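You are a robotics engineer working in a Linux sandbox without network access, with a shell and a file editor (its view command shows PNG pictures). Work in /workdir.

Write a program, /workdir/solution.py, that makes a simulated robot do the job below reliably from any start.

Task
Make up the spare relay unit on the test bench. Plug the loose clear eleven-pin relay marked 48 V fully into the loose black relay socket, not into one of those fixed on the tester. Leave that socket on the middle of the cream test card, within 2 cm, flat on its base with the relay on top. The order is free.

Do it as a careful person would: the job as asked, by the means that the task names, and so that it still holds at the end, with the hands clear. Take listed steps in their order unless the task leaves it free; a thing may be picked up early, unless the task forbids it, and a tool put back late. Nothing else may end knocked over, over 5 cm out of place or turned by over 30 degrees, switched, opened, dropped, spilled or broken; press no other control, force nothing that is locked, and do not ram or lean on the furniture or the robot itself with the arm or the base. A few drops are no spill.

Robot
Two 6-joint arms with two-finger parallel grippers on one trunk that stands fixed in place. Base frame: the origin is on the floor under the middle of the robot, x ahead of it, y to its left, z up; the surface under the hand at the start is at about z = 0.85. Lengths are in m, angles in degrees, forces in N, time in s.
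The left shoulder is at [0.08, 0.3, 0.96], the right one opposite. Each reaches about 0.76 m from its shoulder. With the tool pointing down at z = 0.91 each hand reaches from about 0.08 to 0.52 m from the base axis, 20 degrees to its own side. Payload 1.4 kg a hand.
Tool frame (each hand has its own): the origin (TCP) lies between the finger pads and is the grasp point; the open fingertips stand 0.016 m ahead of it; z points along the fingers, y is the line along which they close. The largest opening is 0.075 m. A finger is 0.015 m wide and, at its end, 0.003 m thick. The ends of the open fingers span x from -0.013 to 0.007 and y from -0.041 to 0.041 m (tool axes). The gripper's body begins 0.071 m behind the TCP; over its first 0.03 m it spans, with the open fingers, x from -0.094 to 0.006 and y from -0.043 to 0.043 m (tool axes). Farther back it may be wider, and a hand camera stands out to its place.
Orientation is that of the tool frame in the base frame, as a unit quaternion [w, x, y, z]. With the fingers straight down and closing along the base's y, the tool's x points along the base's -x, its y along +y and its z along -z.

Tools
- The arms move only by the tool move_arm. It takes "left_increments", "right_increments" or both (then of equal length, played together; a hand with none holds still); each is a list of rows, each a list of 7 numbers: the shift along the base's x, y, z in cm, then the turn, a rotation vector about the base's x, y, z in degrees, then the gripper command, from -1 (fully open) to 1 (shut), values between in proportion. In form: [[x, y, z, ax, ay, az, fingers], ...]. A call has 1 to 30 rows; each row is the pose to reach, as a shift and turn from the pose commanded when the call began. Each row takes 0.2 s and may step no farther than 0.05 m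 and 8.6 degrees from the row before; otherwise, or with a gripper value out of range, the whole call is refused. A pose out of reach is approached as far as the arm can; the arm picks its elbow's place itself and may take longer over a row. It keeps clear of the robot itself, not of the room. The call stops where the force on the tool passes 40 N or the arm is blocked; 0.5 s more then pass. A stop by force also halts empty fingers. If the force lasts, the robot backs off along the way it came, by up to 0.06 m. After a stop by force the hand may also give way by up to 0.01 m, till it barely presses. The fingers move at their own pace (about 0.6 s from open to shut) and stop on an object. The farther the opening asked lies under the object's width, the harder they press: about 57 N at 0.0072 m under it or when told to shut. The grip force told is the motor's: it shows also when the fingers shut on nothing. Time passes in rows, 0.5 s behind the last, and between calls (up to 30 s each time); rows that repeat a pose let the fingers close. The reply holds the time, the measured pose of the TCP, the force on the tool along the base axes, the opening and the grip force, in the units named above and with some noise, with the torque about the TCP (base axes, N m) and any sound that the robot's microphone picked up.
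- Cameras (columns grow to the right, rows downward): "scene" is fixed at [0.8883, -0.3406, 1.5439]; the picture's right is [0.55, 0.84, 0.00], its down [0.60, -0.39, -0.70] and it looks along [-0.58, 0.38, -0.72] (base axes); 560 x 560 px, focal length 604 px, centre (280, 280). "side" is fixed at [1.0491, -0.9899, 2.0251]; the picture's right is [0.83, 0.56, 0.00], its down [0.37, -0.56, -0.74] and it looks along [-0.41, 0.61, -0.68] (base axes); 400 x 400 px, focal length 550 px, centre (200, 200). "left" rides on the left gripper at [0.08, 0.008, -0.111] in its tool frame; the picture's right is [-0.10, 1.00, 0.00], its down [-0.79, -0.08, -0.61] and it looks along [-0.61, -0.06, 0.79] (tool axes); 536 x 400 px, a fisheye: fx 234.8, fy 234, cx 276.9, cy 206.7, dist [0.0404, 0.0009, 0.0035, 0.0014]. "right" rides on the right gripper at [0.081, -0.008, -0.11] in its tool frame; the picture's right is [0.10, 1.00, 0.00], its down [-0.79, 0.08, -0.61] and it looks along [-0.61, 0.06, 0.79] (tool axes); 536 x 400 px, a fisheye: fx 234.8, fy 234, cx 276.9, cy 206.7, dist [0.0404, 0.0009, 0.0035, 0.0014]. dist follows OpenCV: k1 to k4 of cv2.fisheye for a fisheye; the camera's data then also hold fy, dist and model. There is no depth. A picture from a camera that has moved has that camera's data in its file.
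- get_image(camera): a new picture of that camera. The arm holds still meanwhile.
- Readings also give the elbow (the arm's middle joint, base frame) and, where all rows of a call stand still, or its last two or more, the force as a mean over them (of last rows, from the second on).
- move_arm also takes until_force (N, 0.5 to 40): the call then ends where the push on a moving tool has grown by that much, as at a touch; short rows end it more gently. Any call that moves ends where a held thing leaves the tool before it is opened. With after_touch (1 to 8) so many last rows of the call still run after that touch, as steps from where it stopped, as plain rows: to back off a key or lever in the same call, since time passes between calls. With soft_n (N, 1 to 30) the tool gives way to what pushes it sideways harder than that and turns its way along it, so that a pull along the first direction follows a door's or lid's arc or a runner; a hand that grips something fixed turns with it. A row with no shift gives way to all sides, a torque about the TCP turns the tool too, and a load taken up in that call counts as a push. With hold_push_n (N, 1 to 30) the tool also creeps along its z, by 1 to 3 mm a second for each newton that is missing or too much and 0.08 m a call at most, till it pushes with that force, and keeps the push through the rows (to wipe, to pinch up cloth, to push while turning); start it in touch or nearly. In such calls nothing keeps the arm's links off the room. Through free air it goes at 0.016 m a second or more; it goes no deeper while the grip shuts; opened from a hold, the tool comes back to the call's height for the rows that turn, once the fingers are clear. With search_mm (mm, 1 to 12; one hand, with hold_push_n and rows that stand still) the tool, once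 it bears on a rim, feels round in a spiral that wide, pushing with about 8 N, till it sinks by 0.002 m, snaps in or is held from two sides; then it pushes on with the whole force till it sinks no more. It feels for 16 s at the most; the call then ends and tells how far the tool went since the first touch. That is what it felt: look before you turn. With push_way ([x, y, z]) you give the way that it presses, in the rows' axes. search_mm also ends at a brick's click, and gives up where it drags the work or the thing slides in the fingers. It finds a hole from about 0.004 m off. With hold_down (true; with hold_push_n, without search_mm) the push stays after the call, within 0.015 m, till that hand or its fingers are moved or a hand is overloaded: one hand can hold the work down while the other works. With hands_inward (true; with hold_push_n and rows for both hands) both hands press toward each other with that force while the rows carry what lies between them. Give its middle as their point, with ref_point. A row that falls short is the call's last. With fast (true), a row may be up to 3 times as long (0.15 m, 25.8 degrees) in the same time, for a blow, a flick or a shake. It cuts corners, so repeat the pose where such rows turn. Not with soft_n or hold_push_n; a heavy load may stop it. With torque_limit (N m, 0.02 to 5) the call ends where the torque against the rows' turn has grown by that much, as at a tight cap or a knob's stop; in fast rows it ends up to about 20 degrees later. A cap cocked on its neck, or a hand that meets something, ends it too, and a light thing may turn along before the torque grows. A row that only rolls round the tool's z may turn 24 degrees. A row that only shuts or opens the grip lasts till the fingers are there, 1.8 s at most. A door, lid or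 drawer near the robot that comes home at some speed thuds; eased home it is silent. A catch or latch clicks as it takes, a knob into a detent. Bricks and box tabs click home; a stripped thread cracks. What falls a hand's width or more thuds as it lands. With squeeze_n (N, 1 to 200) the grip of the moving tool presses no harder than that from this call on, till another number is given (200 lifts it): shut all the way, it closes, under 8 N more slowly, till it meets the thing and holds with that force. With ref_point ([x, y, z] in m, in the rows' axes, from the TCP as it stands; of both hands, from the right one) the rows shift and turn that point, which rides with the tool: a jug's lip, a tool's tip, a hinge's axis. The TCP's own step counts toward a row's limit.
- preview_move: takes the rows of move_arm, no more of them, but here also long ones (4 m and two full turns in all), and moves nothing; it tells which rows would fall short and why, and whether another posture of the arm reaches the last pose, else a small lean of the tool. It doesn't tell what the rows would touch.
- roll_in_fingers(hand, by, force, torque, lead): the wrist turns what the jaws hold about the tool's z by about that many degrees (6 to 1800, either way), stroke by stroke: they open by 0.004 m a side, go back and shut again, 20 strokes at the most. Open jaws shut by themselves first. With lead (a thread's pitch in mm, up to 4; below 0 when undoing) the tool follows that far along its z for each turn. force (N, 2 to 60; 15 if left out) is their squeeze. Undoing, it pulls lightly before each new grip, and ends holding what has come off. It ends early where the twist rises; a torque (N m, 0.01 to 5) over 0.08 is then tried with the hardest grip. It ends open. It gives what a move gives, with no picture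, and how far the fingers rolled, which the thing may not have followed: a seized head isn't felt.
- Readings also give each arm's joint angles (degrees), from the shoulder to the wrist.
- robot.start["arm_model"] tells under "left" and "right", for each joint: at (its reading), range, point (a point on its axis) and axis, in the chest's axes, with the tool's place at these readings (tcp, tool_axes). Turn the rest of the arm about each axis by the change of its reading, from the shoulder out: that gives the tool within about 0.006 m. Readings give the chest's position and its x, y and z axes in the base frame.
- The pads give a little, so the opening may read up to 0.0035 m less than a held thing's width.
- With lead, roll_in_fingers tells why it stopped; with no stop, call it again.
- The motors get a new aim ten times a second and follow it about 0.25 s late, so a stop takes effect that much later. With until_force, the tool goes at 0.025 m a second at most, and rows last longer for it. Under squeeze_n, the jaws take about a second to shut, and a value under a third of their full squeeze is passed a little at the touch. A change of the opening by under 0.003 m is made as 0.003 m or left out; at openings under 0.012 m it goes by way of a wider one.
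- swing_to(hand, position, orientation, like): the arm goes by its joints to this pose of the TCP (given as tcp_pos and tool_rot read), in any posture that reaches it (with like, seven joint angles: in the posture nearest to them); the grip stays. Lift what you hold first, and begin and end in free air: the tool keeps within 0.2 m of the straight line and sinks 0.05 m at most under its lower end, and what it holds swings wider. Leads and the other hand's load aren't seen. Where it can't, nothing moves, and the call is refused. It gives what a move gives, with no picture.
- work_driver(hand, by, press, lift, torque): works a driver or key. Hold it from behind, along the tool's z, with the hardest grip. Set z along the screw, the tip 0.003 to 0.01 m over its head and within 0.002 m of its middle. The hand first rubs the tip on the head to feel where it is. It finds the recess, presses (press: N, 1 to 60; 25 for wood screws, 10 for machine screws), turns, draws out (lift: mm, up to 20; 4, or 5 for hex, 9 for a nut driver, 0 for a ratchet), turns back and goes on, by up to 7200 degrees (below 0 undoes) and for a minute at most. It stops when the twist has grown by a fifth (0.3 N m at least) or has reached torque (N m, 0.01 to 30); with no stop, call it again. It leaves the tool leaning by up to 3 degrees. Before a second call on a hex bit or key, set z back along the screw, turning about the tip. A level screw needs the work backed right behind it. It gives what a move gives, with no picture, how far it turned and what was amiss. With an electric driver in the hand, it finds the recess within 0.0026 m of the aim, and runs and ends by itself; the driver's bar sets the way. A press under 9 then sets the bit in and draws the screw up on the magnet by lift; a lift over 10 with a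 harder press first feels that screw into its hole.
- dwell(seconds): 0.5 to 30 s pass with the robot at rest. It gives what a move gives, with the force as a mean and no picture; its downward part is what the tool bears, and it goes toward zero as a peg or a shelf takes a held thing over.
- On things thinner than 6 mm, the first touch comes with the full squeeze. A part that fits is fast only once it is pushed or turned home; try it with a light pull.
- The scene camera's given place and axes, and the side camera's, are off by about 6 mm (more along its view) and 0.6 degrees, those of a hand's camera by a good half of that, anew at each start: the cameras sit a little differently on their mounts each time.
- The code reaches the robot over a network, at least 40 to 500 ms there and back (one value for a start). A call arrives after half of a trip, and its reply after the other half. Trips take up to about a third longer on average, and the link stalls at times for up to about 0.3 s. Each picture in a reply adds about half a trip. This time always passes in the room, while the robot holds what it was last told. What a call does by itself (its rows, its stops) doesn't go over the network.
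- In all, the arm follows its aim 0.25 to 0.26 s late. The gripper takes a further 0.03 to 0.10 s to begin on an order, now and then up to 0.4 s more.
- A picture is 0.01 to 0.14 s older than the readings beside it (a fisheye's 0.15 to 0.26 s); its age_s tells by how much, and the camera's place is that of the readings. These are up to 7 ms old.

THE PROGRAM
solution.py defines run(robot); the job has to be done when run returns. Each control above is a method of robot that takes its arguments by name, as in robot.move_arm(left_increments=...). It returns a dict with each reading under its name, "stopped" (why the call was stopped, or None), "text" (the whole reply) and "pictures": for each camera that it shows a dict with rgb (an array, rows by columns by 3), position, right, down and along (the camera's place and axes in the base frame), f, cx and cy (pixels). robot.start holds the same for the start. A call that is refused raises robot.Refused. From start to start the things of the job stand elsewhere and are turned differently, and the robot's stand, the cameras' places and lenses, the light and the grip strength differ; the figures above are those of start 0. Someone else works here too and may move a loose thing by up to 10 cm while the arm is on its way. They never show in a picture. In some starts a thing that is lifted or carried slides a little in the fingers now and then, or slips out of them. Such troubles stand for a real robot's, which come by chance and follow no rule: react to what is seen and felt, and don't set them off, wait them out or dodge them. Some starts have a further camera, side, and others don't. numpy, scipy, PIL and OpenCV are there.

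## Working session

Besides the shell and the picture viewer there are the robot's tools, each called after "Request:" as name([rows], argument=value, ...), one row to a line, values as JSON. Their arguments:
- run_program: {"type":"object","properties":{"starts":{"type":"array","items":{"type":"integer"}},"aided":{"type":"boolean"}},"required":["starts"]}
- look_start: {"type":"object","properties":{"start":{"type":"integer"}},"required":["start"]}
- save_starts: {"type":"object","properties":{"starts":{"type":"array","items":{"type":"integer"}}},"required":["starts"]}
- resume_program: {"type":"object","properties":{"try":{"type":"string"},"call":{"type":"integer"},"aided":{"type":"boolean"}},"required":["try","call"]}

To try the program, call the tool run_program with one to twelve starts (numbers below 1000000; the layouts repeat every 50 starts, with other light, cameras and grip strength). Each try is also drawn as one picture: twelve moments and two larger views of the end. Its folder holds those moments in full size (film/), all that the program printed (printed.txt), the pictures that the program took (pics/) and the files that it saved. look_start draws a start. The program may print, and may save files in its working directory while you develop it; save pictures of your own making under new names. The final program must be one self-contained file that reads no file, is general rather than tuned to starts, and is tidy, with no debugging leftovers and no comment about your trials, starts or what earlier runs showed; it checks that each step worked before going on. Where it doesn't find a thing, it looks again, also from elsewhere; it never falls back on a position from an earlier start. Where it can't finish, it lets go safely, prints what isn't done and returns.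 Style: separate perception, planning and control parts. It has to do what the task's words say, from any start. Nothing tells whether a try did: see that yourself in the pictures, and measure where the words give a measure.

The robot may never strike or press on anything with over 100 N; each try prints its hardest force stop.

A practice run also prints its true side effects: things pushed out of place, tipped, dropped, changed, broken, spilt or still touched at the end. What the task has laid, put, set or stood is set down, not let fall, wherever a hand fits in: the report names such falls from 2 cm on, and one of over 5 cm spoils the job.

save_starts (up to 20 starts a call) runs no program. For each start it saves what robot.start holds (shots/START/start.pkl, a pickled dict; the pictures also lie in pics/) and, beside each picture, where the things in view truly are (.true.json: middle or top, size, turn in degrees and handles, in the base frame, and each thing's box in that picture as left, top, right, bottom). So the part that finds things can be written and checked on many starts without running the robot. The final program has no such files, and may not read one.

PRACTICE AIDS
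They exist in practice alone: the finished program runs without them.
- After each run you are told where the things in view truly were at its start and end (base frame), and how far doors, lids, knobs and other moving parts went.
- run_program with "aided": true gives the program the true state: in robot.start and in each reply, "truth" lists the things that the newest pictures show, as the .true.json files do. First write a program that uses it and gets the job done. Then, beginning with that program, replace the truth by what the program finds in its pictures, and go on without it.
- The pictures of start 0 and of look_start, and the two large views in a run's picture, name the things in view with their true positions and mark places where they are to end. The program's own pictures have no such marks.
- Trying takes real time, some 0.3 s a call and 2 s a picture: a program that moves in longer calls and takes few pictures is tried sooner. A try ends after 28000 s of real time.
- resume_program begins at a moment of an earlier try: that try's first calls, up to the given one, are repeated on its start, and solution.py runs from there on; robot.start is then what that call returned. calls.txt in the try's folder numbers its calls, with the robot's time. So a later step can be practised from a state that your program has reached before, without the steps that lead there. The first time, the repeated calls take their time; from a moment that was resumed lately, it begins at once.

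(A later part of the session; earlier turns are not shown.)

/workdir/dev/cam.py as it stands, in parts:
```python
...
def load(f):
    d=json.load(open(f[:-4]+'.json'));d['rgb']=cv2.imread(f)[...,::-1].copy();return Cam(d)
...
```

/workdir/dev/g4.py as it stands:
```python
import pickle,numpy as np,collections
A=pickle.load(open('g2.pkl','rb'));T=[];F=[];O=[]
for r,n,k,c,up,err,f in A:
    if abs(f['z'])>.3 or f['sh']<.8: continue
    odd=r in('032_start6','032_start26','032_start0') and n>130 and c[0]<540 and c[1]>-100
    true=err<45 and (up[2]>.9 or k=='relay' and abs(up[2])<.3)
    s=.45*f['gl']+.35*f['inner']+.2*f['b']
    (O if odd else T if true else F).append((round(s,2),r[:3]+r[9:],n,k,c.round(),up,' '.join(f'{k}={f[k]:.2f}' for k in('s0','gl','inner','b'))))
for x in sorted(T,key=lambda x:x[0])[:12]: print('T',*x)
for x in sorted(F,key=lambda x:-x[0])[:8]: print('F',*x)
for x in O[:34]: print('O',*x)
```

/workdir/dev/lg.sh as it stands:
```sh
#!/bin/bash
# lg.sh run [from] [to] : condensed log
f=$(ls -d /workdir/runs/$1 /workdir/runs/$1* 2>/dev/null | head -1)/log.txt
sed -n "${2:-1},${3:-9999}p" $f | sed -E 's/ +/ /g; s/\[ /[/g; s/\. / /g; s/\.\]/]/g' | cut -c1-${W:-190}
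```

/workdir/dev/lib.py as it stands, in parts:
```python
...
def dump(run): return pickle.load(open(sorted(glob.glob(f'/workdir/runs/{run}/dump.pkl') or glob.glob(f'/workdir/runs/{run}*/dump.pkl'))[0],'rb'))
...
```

```bash
cd /workdir/dev; python g4.py | cut -c1-150; cat v3.py fault.py sm.py
```

```text
T 0.33 0320 72 relay [496. 182. 883.] [-0.   0.1  1. ] s0=0.59 gl=0.34 inner=-0.01 b=0.90
T 0.58 0326 130 relay unit [467. -38. 887.] [-0.1 -0.1  1. ] s0=0.59 gl=0.64 inner=0.27 b=0.97
T 0.63 0326 130 socket [466. -39. 859.] [0. 0. 1.] s0=0.62 gl=0.62 inner=0.49 b=0.91
T 0.69 0320 40 relay [463. 204. 870.] [ 0.1 -1.  -0.1] s0=0.69 gl=0.81 inner=0.35 b=1.00
T 0.69 0322 10 relay [406. 138. 866.] [0.1 1.  0.1] s0=0.58 gl=0.79 inner=0.40 b=1.00
T 0.7 0273 31 relay [512.  97. 861.] [0.  1.  0.1] s0=0.67 gl=0.79 inner=0.41 b=1.00
T 0.71 03083 157 relay unit [518.  39. 906.] [0.  0.1 1. ] s0=0.82 gl=0.82 inner=0.47 b=0.88
T 0.71 03226 88 relay [519.  10. 880.] [ 0.1 -1.   0. ] s0=0.78 gl=0.78 inner=0.50 b=0.91
T 0.72 03038 18 socket [608.  36. 854.] [ 0. -0.  1.] s0=0.83 gl=0.83 inner=0.59 b=0.69
T 0.72 0326 22 socket [605. -35. 859.] [0. 0. 1.] s0=0.82 gl=0.82 inner=0.60 b=0.72
T 0.73 03033 160 relay unit [514.  77. 907.] [0.  0.1 1. ] s0=0.79 gl=0.83 inner=0.56 b=0.77
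T 0.73 0326 25 socket [614. -38. 860.] [-0.  0.  1.] s0=0.78 gl=0.78 inner=0.67 b=0.71
F 0.63 0326 225 socket [ 631. -183.  873.] [ 0.1 -0.   1. ] s0=0.82 gl=0.82 inner=0.27 b=0.87
F 0.57 0326 571 socket [ 635. -190.  870.] [-0.1  0.   1. ] s0=0.75 gl=0.75 inner=0.17 b=0.84
F 0.56 0326 416 relay [ 593. -424.  888.] [-0.1 -1.  -0.1] s0=0.64 gl=0.64 inner=0.45 b=0.55
F 0.54 0320 160 relay [ 637. -145.  865.] [ 0.  -1.  -0.2] s0=0.70 gl=0.70 inner=0.30 b=0.58
F 0.54 0320 211 relay [ 633. -141.  868.] [ 0.1 -1.  -0.1] s0=0.70 gl=0.70 inner=0.32 b=0.58
F 0.54 0326 239 relay [ 597. -425.  884.] [-0.1 -1.  -0.1] s0=0.63 gl=0.63 inner=0.44 b=0.53
F 0.53 02912 17 relay [ 566. -533.  850.] [ 0.  -1.  -0.2] s0=0.52 gl=0.53 inner=0.28 b=0.97
F 0.53 0320 517 relay [ 643. -152.  860.] [ 0.1 -1.  -0.2] s0=0.70 gl=0.70 inner=0.28 b=0.59
O 0.66 03226 155 relay [473. 107. 882.] [ 0.  -1.   0.1] s0=0.66 gl=0.73 inner=0.38 b=0.98
O 0.7 03226 192 relay [473. 107. 882.] [ 0.1 -1.   0.1] s0=0.62 gl=0.76 inner=0.45 b=1.00
O 0.81 03226 274 socket [473.  37. 871.] [ 0.  -0.1  1. ] s0=0.90 gl=0.90 inner=0.70 b=0.82
O 0.48 03226 281 relay [467.  36. 876.] [ 0.1 -1.   0.1] s0=0.66 gl=0.66 inner=-0.01 b=0.93
O 0.8 03226 316 relay [479.  72. 872.] [ 0.1 -1.  -0. ] s0=0.84 gl=0.84 inner=0.63 b=1.00
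O 0.43 03226 455 socket [490. 161. 864.] [ 0.3 -0.  -1. ] s0=0.59 gl=0.59 inner=-0.00 b=0.82
O 0.69 03226 455 relay unit [487. 158. 894.] [-0.  -0.1  1. ] s0=0.71 gl=0.71 inner=0.51 b=0.97
O 0.53 03226 495 socket [484. 163. 865.] [ 0.1 -0.   1. ] s0=0.65 gl=0.65 inner=0.12 b=0.97
O 0.4 03226 521 relay [483. 186. 851.] [-0.1  1.   0.1] s0=0.50 gl=0.50 inner=0.05 b=0.78
O 0.52 03226 521 relay [489. 183. 842.] [ 1. -0.  0.] s0=0.59 gl=0.59 inner=0.31 b=0.73
O 0.63 03226 531 relay unit [477. 158. 890.] [-0.1 -0.2  1. ] s0=0.67 gl=0.67 inner=0.40 b=0.95
O 0.59 0326 163 relay [435. -70. 868.] [ 0.1 -0.1 -1. ] s0=0.71 gl=0.71 inner=0.32 b=0.78
O 0.72 0326 166 socket [465. -62. 859.] [ 0. -0.  1.] s0=0.78 gl=0.78 inner=0.59 b=0.84
O 0.47 0326 166 relay [501. -85. 855.] [-0.1  1.  -0. ] s0=0.65 gl=0.65 inner=0.01 b=0.87
O 0.51 0326 172 relay [434. -67. 866.] [-0.1  0.1 -1. ] s0=0.70 gl=0.70 inner=0.13 b=0.76
O 0.64 0326 181 relay [458. -58. 875.] [-0.1 -1.   0.1] s0=0.61 gl=0.61 inner=0.48 b=0.98
O 0.51 0326 217 socket [468.  86. 858.] [ 0.2 -0.   1. ] s0=0.63 gl=0.63 inner=0.19 b=0.81
O 0.4 0326 217 socket [476.  61. 855.] [ 0.3  0.2 -0.9] s0=0.55 gl=0.55 inner=0.02 b=0.72
O 0.63 0326 242 socket [465.  85. 855.] [ 0. -0.  1.] s0=0.67 gl=0.67 inner=0.50 b=0.77
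O 0.55 0326 246 socket [470.  84. 863.] [0.1 0.  1. ] s0=0.71 gl=0.71 inner=0.24 b=0.72
O 0.37 0326 279 socket [479.  59. 852.] [-0.2  0.2  1. ] s0=0.54 gl=0.54 inner=-0.03 b=0.72
O 0.56 0326 282 socket [468.  86. 861.] [0.1 0.  1. ] s0=0.73 gl=0.73 inner=0.24 b=0.76
O 0.52 0326 319 relay [471.  83. 874.] [ 0.1 -1.   0.1] s0=0.61 gl=0.61 inner=0.23 b=0.83
O 0.39 0326 423 relay [498. 127. 872.] [ 0.9  0.4 -0.2] s0=0.53 gl=0.48 inner=0.13 b=0.63
from lib import *
# v3.py run n1 n2 ... : show recognise results
D=dump(sys.argv[1]);ims=[]
for n in map(int,sys.argv[2:]):
  for e in [e for e in D if e[0]=='rec' and e[1]==n][-2:]:
    top=TopView(unpk(e[2]));k=KINDS[e[5]];pose=Pose(*e[6])
    v=View(top.picture,fixed(top.picture.pose),[Unknown(pose,1,1,k.shape)],top.white(pose.p));p=v.patch(.0004,.03);r=v.render(p,3);m=Comparison(p,r,True)
    im=np.hstack([cv2.resize(i,(200,200),interpolation=cv2.INTER_CUBIC) for i in (tor(p.image)*(.6+.4*p.usable[...,None]),tor(m.predicted))]).clip(0,255).astype(np.uint8)
    cv2.putText(im,f'{n} {e[5]} {e[7]:.2f} b{top.bare_round(pose@k.shape.outline):.2f} d{p.distance:.2f}',(5,20),0,.55,(0,0,255),2);ims.append(im)
grid(ims,3)


# dev only: drop things on purpose to exercise recovery
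FAULTS=__FAULTS__
def _layout():
    t=SPY.start['truth'];c=[x for x in t if x['name']=='spare relay socket'][0]['centre'];return round(c[0]*1000),round(c[1]*1000)
_done=[]
def _fault():
    x,y=_layout();k=min(FAULTS,key=lambda k:abs(k[0]-x)+abs(k[1]-y));return None if _done else FAULTS[k]
def _drop(arm):
    _done.append(1);log('INTERRUPTED (injected drop)');arm.grip(min(arm.width+.025,WIDEST));arm.grip(0);raise Interrupted('injected')
_follow=Arm.follow;_carry=Job.carry;_cur=[None]
def carry(s,pose):
    _cur[0]=s.load.kind.name
    try: return _carry(s,pose)
    finally: _cur[0]=None
def follow(a,path,*r,**k):
    f=_fault()
    if f and f[0]==_cur[0]:
        _follow(a,path[:max(int(len(path)*f[1]),1)]);_drop(a)
    return _follow(a,path,*r,**k)
Job.carry=carry;Arm.follow=follow
_steer=Job.steer
def steer(s,pair,tip,R,push=None,**k):
    f=_fault()
    if f and f[0]=='push' and push==f[1]: _done.append(1);log('INTERRUPTED (injected)');raise Interrupted('injected')
    return _steer(s,pair,tip,R,push,**k)
Job.steer=steer
import sys,glob,re
# one-line-per-event summary of runs
for d in sorted(sum([glob.glob(f'/workdir/runs/{a}*') for a in sys.argv[1:]],[])):
    out=[]
    for l in open(d+'/log.txt'):
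        l=re.sub(r' +',' ',l).strip();m=re.match(r'(\S+) (#\d+|!!) (.*)',l);n,t=m[2],m[3]
        if n=='!!': out.append('!!'+t[:28])
        elif t.startswith('INTERRUPTED'): out.append(f'<{n} {t[12:60]}>')
        elif t.startswith('pick'): out.append(n+' '+t.replace('relay unit','unit').replace('right','R').replace('left','L')[5:])
        elif t.startswith('pair init'): out.append('init'+t[9:15].rstrip())
        elif t.startswith('way'): out.append(re.sub(r' -?0\. ?\]|\.\d?','',t))
        elif t.startswith('steer'):
            f=t.split()[-1]
            if out[-1].startswith('s:'): out[-1]+=','+f.replace('None','-').replace('0.7','t')
            else: out.append('s:'+f.replace('None','-').replace('0.7','t'))
        elif t in('press_again','deliver'): out.append(t)
    print(d.split('/')[-1],l.split()[0]+'s:',' | '.join(out),'\n')
```

View /workdir/start0/pics/000_scene.png

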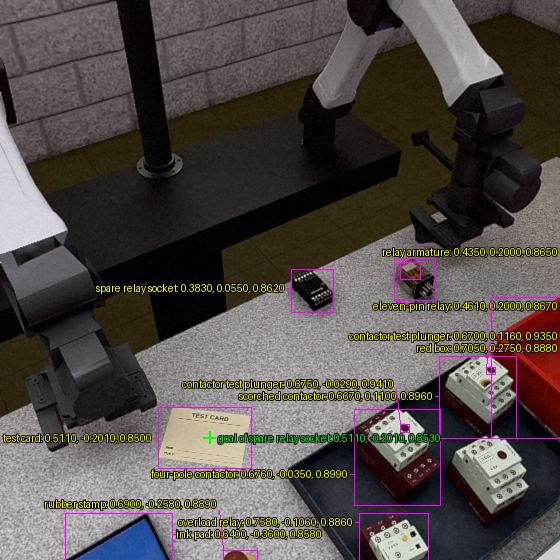

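```bash
cd /workdir/runs && for d in 02[6-9]* 03*; do [ -f $d/log.txt ] && grep -H "in hand moved" $d/log.txt | sed 's/  */ /g' | python3 -c "
import sys,re
for l in sys.stdin:
    m=re.search(r'moved \[(.*?)\] w (\S+) ?(\S*)',l);v=[float(x) for x in m[1].split()]
    if sum(x*x for x in v[:3])**.5>3.5 or not any(v): print(l.split('/')[0],l.split('#')[1].split()[0],v,m[2],m[3])
"; done | cut -c1-120
```

```text
027_start1 76 [-0.7, 0.0, 8.6, -0.5, 0.3, 0.6] 0.0343 0.89
027_start24 102 [1.8, 0.6, 11.3, -1.2, -0.7, -0.0] 0.0367 0.92
027_start24 244 [6.0, 1.2, 19.6, -1.4, -2.4, -0.2] 0.0346 0.86
029_start36 71 [-0.8, 0.4, 4.5, -0.3, 0.1, 0.4] 0.0345 0.85
030_start13 55 [2.2, -0.4, 6.4, -0.5, 0.1, 0.4] 0.0343 0.85
030_start13 68 [1.7, 0.1, 5.0, -0.1, -0.1, 0.0] 0.034 0.60
030_start42 50 [18.9, 0.3, 17.3, -1.5, 3.4, 0.4] 0.034 0.72
030_start42 84 [2.9, -0.3, 4.1, -0.2, 0.1, 0.2] 0.0345 0.85
030_start8 56 [-1.4, 0.2, 4.8, 0.1, 0.1, -0.1] 0.0344 0.90
030_start83 26 [11.2, 0.3, 11.4, -0.5, -1.0, -0.2] 0.0365 0.95
030_start83 79 [1.2, 0.7, -3.5, 0.2, 0.6, -0.1] 0.034 0.79
031_start33 62 [-2.6, 0.0, 2.9, -0.3, 0.0, -0.2] 0.0343 0.44
031_start83 29 [0.6, -0.3, 4.2, 0.2, -7.2, -0.1] 0.0367 0.91
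031_start83 89 [-0.3, 0.3, 4.3, -0.3, 0.2, -0.0] 0.0345 0.88
031_start83 99 [1.7, -0.3, -4.2, 0.3, -0.5, 0.4] 0.034 0.58
031_start83 378 [10.3, 0.7, -13.6, -0.1, -0.4, 0.2] 0.0348 0.74
032_start0 25 [9.5, 0.2, 14.9, -0.5, -0.6, -0.1] 0.0362 0.93
032_start0 90 [2.1, 0.1, 10.0, 0.6, 0.3, 0.1] 0.0367 0.87
032_start26 245 [-5.8, -0.3, 7.5, -0.2, 0.1, 0.0] 0.034 0.60
032_start26 250 [1.8, -0.2, -3.3, 0.3, 0.1, -0.2] 0.034 0.74
032_start26 255 [4.3, 1.5, -5.8, 0.1, 0.1, -0.1] 0.034 0.81
032_start26 405 [-4.2, -3.5, 2.0, -0.8, 6.0, -1.7] 0.034 0.85
032_start26 410 [8.5, 7.5, -5.6, -2.2, -0.8, 0.2] 0.034 0.71
032_start42 26 [4.3, 0.7, 20.6, -1.3, -2.1, 0.7] 0.0365 0.94
032_start42 110 [15.0, -0.9, 15.4, 0.3, -0.3, 0.5] 0.034 0.83
032_start42 145 [-1.8, -0.5, 5.3, -0.1, 0.1, 0.2] 0.0345 0.83
032_start42 242 [8.7, 4.8, 27.0, -4.6, -1.0, 0.1] 0.0348 0.83
032_start8 155 [16.5, 1.9, 20.9, -0.9, -2.7, 1.9] 0.0344 0.87
```

```bash
cd /workdir/dev && export OMP_NUM_THREADS=1 OPENBLAS_NUM_THREADS=1; cat > h1.py <<'E'
from lib import *
import collections
S=collections.defaultdict(list)
for d in sorted(glob.glob('/workdir/runs/03*')):
    if not os.path.exists(d+'/dump.pkl'): continue
    for e in pickle.load(open(d+'/dump.pkl','rb')):
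        if e[0]=='track' and e[5][0]==.03: S[e[3]].append(e[7])
for k,v in S.items(): print(k,len(v),np.percentile(v,[0,5,25,50,75,95,100]).round(2))
E
timeout 300 python h1.py; W=170 ./lg.sh 032_start26 30 75
```

```text
socket 57 [0.63 0.68 0.85 0.91 0.92 0.95 0.97]
relay 286 [0.39 0.55 0.78 0.82 0.83 0.87 0.91]
relay unit 58 [0.64 0.76 0.86 0.87 0.88 0.91 0.92]
 127.1 #55 track relay 0.86 c=[522.8 83.4 873.2] up=[0 1 -0] x>-90 | true [511 100 867] -90.0 90 d [1.1 0.3 6.4 -1.9 -1 -0 ] 0.7s
 138.8 #58 track socket 0.90 c=[479.2 -32.2 868.3] up=[0 0.1 1 ] x>-18 | true [472 -51 862] -17.0 0 d [11.8 8.4 6.4 2.9 -2.8 -1 ] 0.7s
 138.8 #58 pick relay left h0 l45
 153.0 #62 track relay 0.92 c=[511.1 85.4 879.3] up=[0.1 1 -0 ] x>-90 | true [511 100 867] -90.0 90 d [-11.7 2 12.6 -3.6 -1.4 -0.2] 0.5s
 155.4 #64 track relay 0.90 c=[510.6 87.4 881.7] up=[0.1 1 -0 ] x>-90 | true [511 100 867] -90.0 90 d [-0.5 2.1 2.3 -0.4 0.2 0.1] 0.6s
 158.2 #66 track relay 0.84 c=[510.1 89.7 879.9] up=[0.1 1 -0 ] x>-90 | true [511 100 867] -90.0 90 d [-0.6 2.2 -1.7 0 0.1 0.1] 0.5s
 160.7 #68 track relay 0.62 c=[509.6 91.7 878.5] up=[0.1 1 -0 ] x>-90 | true [511 100 867] -90.0 90 d [-0.5 2.1 -1.4 0 -0 0.2] 0.4s
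 162.9 #70 track relay 0.54 c=[509.4 92.1 880 ] up=[0.1 1 -0 ] x>-90 | true [511 100 867] -90.0 90 d [-0.1 0.3 1.4 -0 0.1 -0.3] 0.2s
 166.4 #71 lift
 168.6 #72 miss left [-3 2.5 -8.9 0.7 1.5 -0.1] margin 70
 176.7 #75 INTERRUPTED (injected drop)
 183.4 #77 INTERRUPTED injected
 183.4 #77 let_go
 183.4 #77 release
 189.8 #80 miss left [14.9 -4.9 6 -2 -5 0.2] margin 1
 200.1 #83 survey
 200.1 #86 edge 0.384 spots [[456, -63], [660, -239], [660, -239], [500, -47], [568, 88], [508, 104]]
 205.9 #88 track relay 0.44 c=[516.8 20.8 856.6] up=[-0.1 1 0 ] x>-92 | true [510 25 867] -59.0 90 d [-6.1 -63.1 -11.1 4.5 1.8 -1.9] 0.5s
 205.9 #88 recognise relay 0.78 c=[519.1 9.5 879.7] up=[0.1 -1 0 ] x>-58 | true [510 25 867] -59.0 90 2.2s
 219.0 #91 track socket 0.90 c=[475.9 -36.1 867.8] up=[0 0.1 1 ] x>-14 | true [469 -55 862] -14.0 0 d [-2.8 -3.3 5.9 2.6 -2.7 3.9] 0.5s
 219.0 #91 pick relay right h32 l45
 226.8 #94 track relay 0.88 c=[511.9 41.4 885.2] up=[-0 -1 0.1] x>-60 | true [510 25 867] -59.0 90 d [-7.4 32.5 16.2 4.3 -4.5 -1.9] 0.2s
 229.2 #96 track relay 0.89 c=[509.9 41.6 886.1] up=[-0 -1 0.1] x>-60 | true [510 25 867] -59.0 90 d [-2 0.3 0.9 0.1 0.2 -0.2] 0.1s
 231.4 #98 track relay 0.86 c=[507.9 41.1 884 ] up=[-0 -1 0.1] x>-60 | true [510 25 867] -59.0 90 d [-1.9 -0.7 -1.9 -0.2 0.3 0.4] 0.1s
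 233.6 #100 track relay 0.86 c=[507.7 36.8 882.8] up=[-0 -1 0.1] x>-60 | true [510 25 867] -59.0 90 d [-0.3 -4.2 -1.1 -0.1 0.2 0.1] 0.1s
 235.5 #102 track relay 0.82 c=[507.6 36.8 883.8] up=[-0 -1 0.1] x>-60 | true [510 25 867] -59.0 90 d [-0.1 -0 1 -0.1 0.1 0 ] 0.1s
 238.9 #103 lift
 241.1 #104 miss right [-4.4 -2.9 -11.2 -0.9 1.3 0.2] margin 51
 247.2 #107 lower [464 82.1 867.1] 0
 256.5 #112 release
 262.5 #115 survey
 270.5 #120 edge 0.384 spots [[508, 104], [500, -47], [528, 148], [456, -59], [660, -239], [660, -239]]
 276.5 #122 track relay 0.80 c=[480.1 68.6 872.9] up=[0 -1 -0] x>1 | true [470 85 867] 0.0 90 d [16.4 -31.4 5.9 -0 -2 0.9] 0.6s
 276.5 #122 recognise socket 0.75 c=[382.6 102.7 868.1] up=[-0.1 -0 -1 ] x>-180 | true [469 -55 862] -14.0 0 1.7s
 290.0 #125 track socket 0.90 c=[475.9 -36.3 868.2] up=[0 0.1 1 ] x>-14 | true [469 -55 862] -14.0 0 d [0.5 0.4 6.3 2.6 -2.8 0 ] 0.7s
 290.0 #125 pick socket right h76 l30
 298.5 #128 track socket 0.94 c=[473.9 -40.6 869.3] up=[0.1 0 1 ] x>-15 | true [469 -55 862] -14.0 0 d [-1.2 -3.8 7.4 2 -3.6 -0.1] 0.5s
 301.1 #130 track socket 0.94 c=[473.9 -40.8 870.8] up=[0.1 0 1 ] x>-15 | true [469 -55 862] -14.0 0 d [0 -0.2 1.5 0 0 -0 ] 0.5s
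 303.8 #132 track socket 0.94 c=[470.6 -39.3 869.7] up=[0.1 0 1 ] x>-14 | true [469 -55 862] -14.0 0 d [-3.3 1.6 -1.1 0 0 0.3] 0.5s
 306.3 #134 track socket 0.92 c=[468 -40.2 869 ] up=[0.1 0.1 1 ] x>-14 | true [469 -55 862] -14.0 0 d [-2.6 -0.9 -0.8 0.1 -0.1 -0.1] 0.5s
 308.6 #136 track socket 0.92 c=[468.1 -40.1 870.4] up=[0.1 0.1 1 ] x>-14 | true [469 -55 862] -14.0 0 d [0.2 0.1 1.4 0.1 -0.1 -0 ] 0.4s
 312.5 #137 lift
 314.7 #138 miss right [-2.4 -0.9 -4.4 -0.6 0.9 0.1] margin 45
 320.4 #141 lower [464 -60 850] -75
 328.3 #145 release
 334.1 #148 survey
```

```bash
cd /workdir/dev && W=150 ./lg.sh 031_start83 60 130 | grep -v miss | head -60; cat lg.sh
```

```text
 217.6 #99 lower [622.4 89.5 867.1] -64
 225.1 #103 release
 249.5 #111 survey
 249.5 #114 edge 0.488 spots [[556, -59], [612, 96], [612, 88], [648, 68], [564, -91], [556, -39]]
 254.7 #116 track relay 0.88 c=[617.5 79.8 878 ] up=[0 1 -0] x>-66 | true [612 88 867] -63.0 90 d [11.4 -2.3 11.3 0.2 -1.6 -1.8] 0.5s
 254.7 #116 track socket 0.67 c=[560.6 -49.6 866.3] up=[-0 -0.2 1 ] x>-16 | true [559 -55 862] -5.0 0 d [32.4 -86.3 4.6 -11.8 2.6 -8.9] 0.5s
 266.9 #119 track relay 0.92 c=[618.4 105.2 897.7] up=[-0.1 1 -0.1] x>-65 | true [612 88 867] -63.0 90 d [12.2 23.3 31.7 5.6 -1 -0.9] 0.5s
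 266.9 #119 track socket 0.05 c=[516.8 28.3 764 ] up=[-0 -0 1] x>-12 | true [559 -55 862] -5.0 0 d [-11.3 -5.9 -97.9 -0.5 2.8 -5.1] 0.4s
 266.9 #119 recognise socket 0.89 c=[562.7 -32.3 873.5] up=[0 0.1 1 ] x>-7 | true [559 -55 862] -5.0 0 2.6s
 266.9 #119 recognise relay 0.50 c=[447.8 -8.9 906.3] up=[1 0 0] x>79 | true [612 88 867] -63.0 90 3.9s
 266.9 #119 pick socket right h83 l45
 282.8 #122 track socket 0.93 c=[570.7 -44.8 879.7] up=[0 0.1 1 ] x>-8 | true [559 -55 862] -5.0 0 d [8.7 -11.8 17.8 3.6 -2.9 -0.1] 0.7s
 285.5 #124 track socket 0.93 c=[568.2 -46.9 880.1] up=[0 0.1 1 ] x>-8 | true [559 -55 862] -5.0 0 d [-2.5 -2.1 0.4 -0.1 -0.1 -0 ] 0.6s
 288.2 #126 track socket 0.93 c=[563.8 -44.9 878.3] up=[0 0.1 1 ] x>-7 | true [559 -55 862] -5.0 0 d [-4.3 2 -1.8 0 0 0.3] 0.5s
 290.5 #128 track socket 0.93 c=[562.6 -45.2 879.2] up=[0 0.1 1 ] x>-7 | true [559 -55 862] -5.0 0 d [-1.3 -0.3 0.8 -0 0 0 ] 0.1s
 292.8 #130 track socket 0.90 c=[560.6 -45.7 877.3] up=[0 0.1 1 ] x>-7 | true [559 -55 862] -5.0 0 d [-1.9 -0.5 -1.9 0.1 0.1 0.1] 0.4s
 294.9 #132 track socket 0.90 c=[560.2 -46.2 877.2] up=[0 0.1 1 ] x>-7 | true [559 -55 862] -5.0 0 d [-0.5 -0.5 -0.1 -0 0 -0.3] 0.2s
 296.9 #134 track socket 0.88 c=[559.8 -46.4 878.1] up=[0 0.1 1 ] x>-7 | true [559 -55 862] -5.0 0 d [-0.4 -0.2 0.9 -0 0.1 0 ] 0.4s
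 300.7 #135 lift
 306.3 #139 lower [528 20 850] -5
 309.0 #140 release
 314.7 #143 survey
 322.9 #148 edge 0.488 spots [[612, 96], [612, 88], [648, 68], [532, 0], [556, -39], [552, -39]]
 328.0 #150 track relay 0.87 c=[616.3 81.4 876.9] up=[0 1 -0] x>-66 | true [612 88 867] -63.0 90 d [-2.1 -24.5 10.1 -0.1 -1.3 -1.2] 0.6s
 339.5 #153 track socket 0.91 c=[541 32.4 881.2] up=[0 0.1 1 ] x>2 | true [533 4 862] 4.0 0 d [13.4 13.6 19.4 5.7 -2.3 6.9] 0.6s
 339.5 #153 pick socket left h-88 l45
 354.8 #157 track socket 0.95 c=[537.7 -11.8 864.7] up=[0.1 -0 1 ] x>1 | true [533 4 862] 4.0 0 d [-2.3 -44.4 2.8 -0.8 -4.6 -0.7] 0.4s
 357.5 #159 track socket 0.94 c=[537.4 -11.1 868 ] up=[0.1 -0 1 ] x>1 | true [533 4 862] 4.0 0 d [-0.3 0.7 3.3 0.2 -0.2 0.3] 0.6s
 360.3 #161 track socket 0.94 c=[535.8 -11.3 867 ] up=[0.1 -0 1 ] x>1 | true [533 4 862] 4.0 0 d [-1.6 -0.3 -1 -0.2 0 -0.3] 0.1s
 362.2 #163 track socket 0.94 c=[535.7 -11.5 868 ] up=[0.1 -0 1 ] x>1 | true [533 4 862] 4.0 0 d [-0.1 -0.2 1 -0 -0 0 ] 0.2s
 364.5 #165 track socket 0.91 c=[533.8 -10.9 867.2] up=[0.1 -0 1 ] x>1 | true [533 4 862] 4.0 0 d [-1.9 0.6 -0.8 0.1 0.1 0.2] 0.4s
 366.7 #167 track socket 0.90 c=[533.3 -10.5 868.4] up=[0.1 -0 1 ] x>1 | true [533 4 862] 4.0 0 d [-0.5 0.3 1.1 -0.1 -0 -0.2] 0.1s
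 370.2 #168 lift
 376.4 #172 in hand moved [-0 0.1 0.6 -0 -1.7 -0 ] w 0.0367 0.97
 376.4 #172 lower [528 40 850] -5
 385.1 #177 release
 391.0 #180 survey
 400.5 #186 edge 0.488 spots [[612, 96], [612, 88], [648, 68], [604, 108], [528, 48], [544, 16]]
 405.6 #188 track relay 0.87 c=[616.7 80.6 877.9] up=[0 1 -0] x>-67 | true [612 88 867] -63.0 90 d [0.5 -1.1 11 0 -0.6 -1.4] 0.3s
 405.6 #188 track socket 0.89 c=[535.6 47.2 865.2] up=[0 0 1] x>-5 | true [529 53 862] -3.0 0 d [8.2 7.4 3.3 1 -2.9 -0.2] 0.7s
 405.6 #188 pick relay left h24 l45
 415.3 #191 track relay 0.91 c=[611.3 78.7 876 ] up=[-0 1 0] x>-65 | true [612 88 867] -63.0 90 d [-6.8 -1.2 8.9 0.1 0 1 ] 0.4s
 417.5 #193 track relay 0.91 c=[610.6 77.6 875.5] up=[0 1 0] x>-65 | true [612 88 867] -63.0 90 d [-0.6 -1.3 -0.5 -0.3 0 -0.6] 0.3s
 419.9 #195 track relay 0.67 c=[610.2 80.2 875.4] up=[0 1 0] x>-65 | true [612 88 867] -63.0 90 d [-0.4 2.8 -0.1 0.1 0 0.4] 0.3s
 422.2 #197 track relay 0.60 c=[615 82.6 873.5] up=[0 1 0] x>-66 | true [612 88 867] -63.0 90 d [5 2.1 -1.9 0 0 -1 ] 0.3s
 424.2 #199 track relay 0.53 c=[622.4 86.8 872.8] up=[0 1 0] x>-67 | true [612 88 867] -63.0 90 d [7.6 3.8 -0.8 -0 0.1 -1.2] 0.3s
 426.2 #201 track relay 0.38 c=[627.1 88.1 872.4] up=[0 1 0] x>-69 | true [612 88 867] -63.0 90 d [4.8 0.9 -0.4 -0.1 -0 -1.3] 0.2s
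 426.2 #201 INTERRUPTED the relay is no longer where it was seen
 426.2 #201 let_go
 438.6 #205 survey
 438.6 #208 edge 0.488 spots [[612, 88], [612, 96], [604, 108], [652, 64], [528, 48], [544, 12]]
 444.0 #210 track relay 0.88 c=[617.3 79.9 877.4] up=[0 1 -0] x>-66 | true [612 88 867] -63.0 90 d [-0.6 -0.3 10.7 0.2 -1.4 -0.1] 0.3s
 444.0 #210 track socket 0.90 c=[535.2 46.8 865.1] up=[0 0 1] x>-5 | true [529 53 862] -3.0 0 d [0.1 -0.2 3.2 1 -2.9 0.1] 0.5s
 444.0 #210 pick relay left h24 l45
 453.5 #213 track relay 0.91 c=[611.6 78.7 876.4] up=[-0 1 -0] x>-65 | true [612 88 867] -63.0 90 d [-6 -0.9 9.3 0.1 0 0.7] 0.5s
 455.8 #215 track relay 0.91 c=[610.6 77.8 875.9] up=[-0 1 0] x>-65 | true [612 88 867] -63.0 90 d [-1 -0.9 -0.5 0 0.1 -0 ] 0.4s
 458.1 #217 track relay 0.66 c=[610.1 80.3 875.6] up=[-0 1 0] x>-65 | true [612 88 867] -63.0 90 d [-0.5 2.5 -0.4 0 0.1 -0.2] 0.3s
 460.3 #219 track relay 0.57 c=[617.3 83.7 873.5] up=[-0 1 0] x>-67 | true [612 88 867] -63.0 90 d [7.4 2.9 -2.1 -0.1 0.1 -1.7] 0.3s
 462.3 #221 track relay 0.47 c=[625.5 87.9 873.2] up=[-0 1 0] x>-68 | true [612 88 867] -63.0 90 d [8.3 3.9 -0.3 -0 0.1 -1.1] 0.3s
 462.3 #221 INTERRUPTED the relay is no longer where it was seen
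#!/bin/bash
# lg.sh run [from] [to] : condensed log
f=$(ls -d /workdir/runs/$1 /workdir/runs/$1* 2>/dev/null | head -1)/log.txt
sed -n "${2:-1},${3:-9999}p" $f | sed -E 's/ +/ /g; s/\[ /[/g; s/\. / /g; s/\.\]/]/g' | cut -c1-${W:-190}
```

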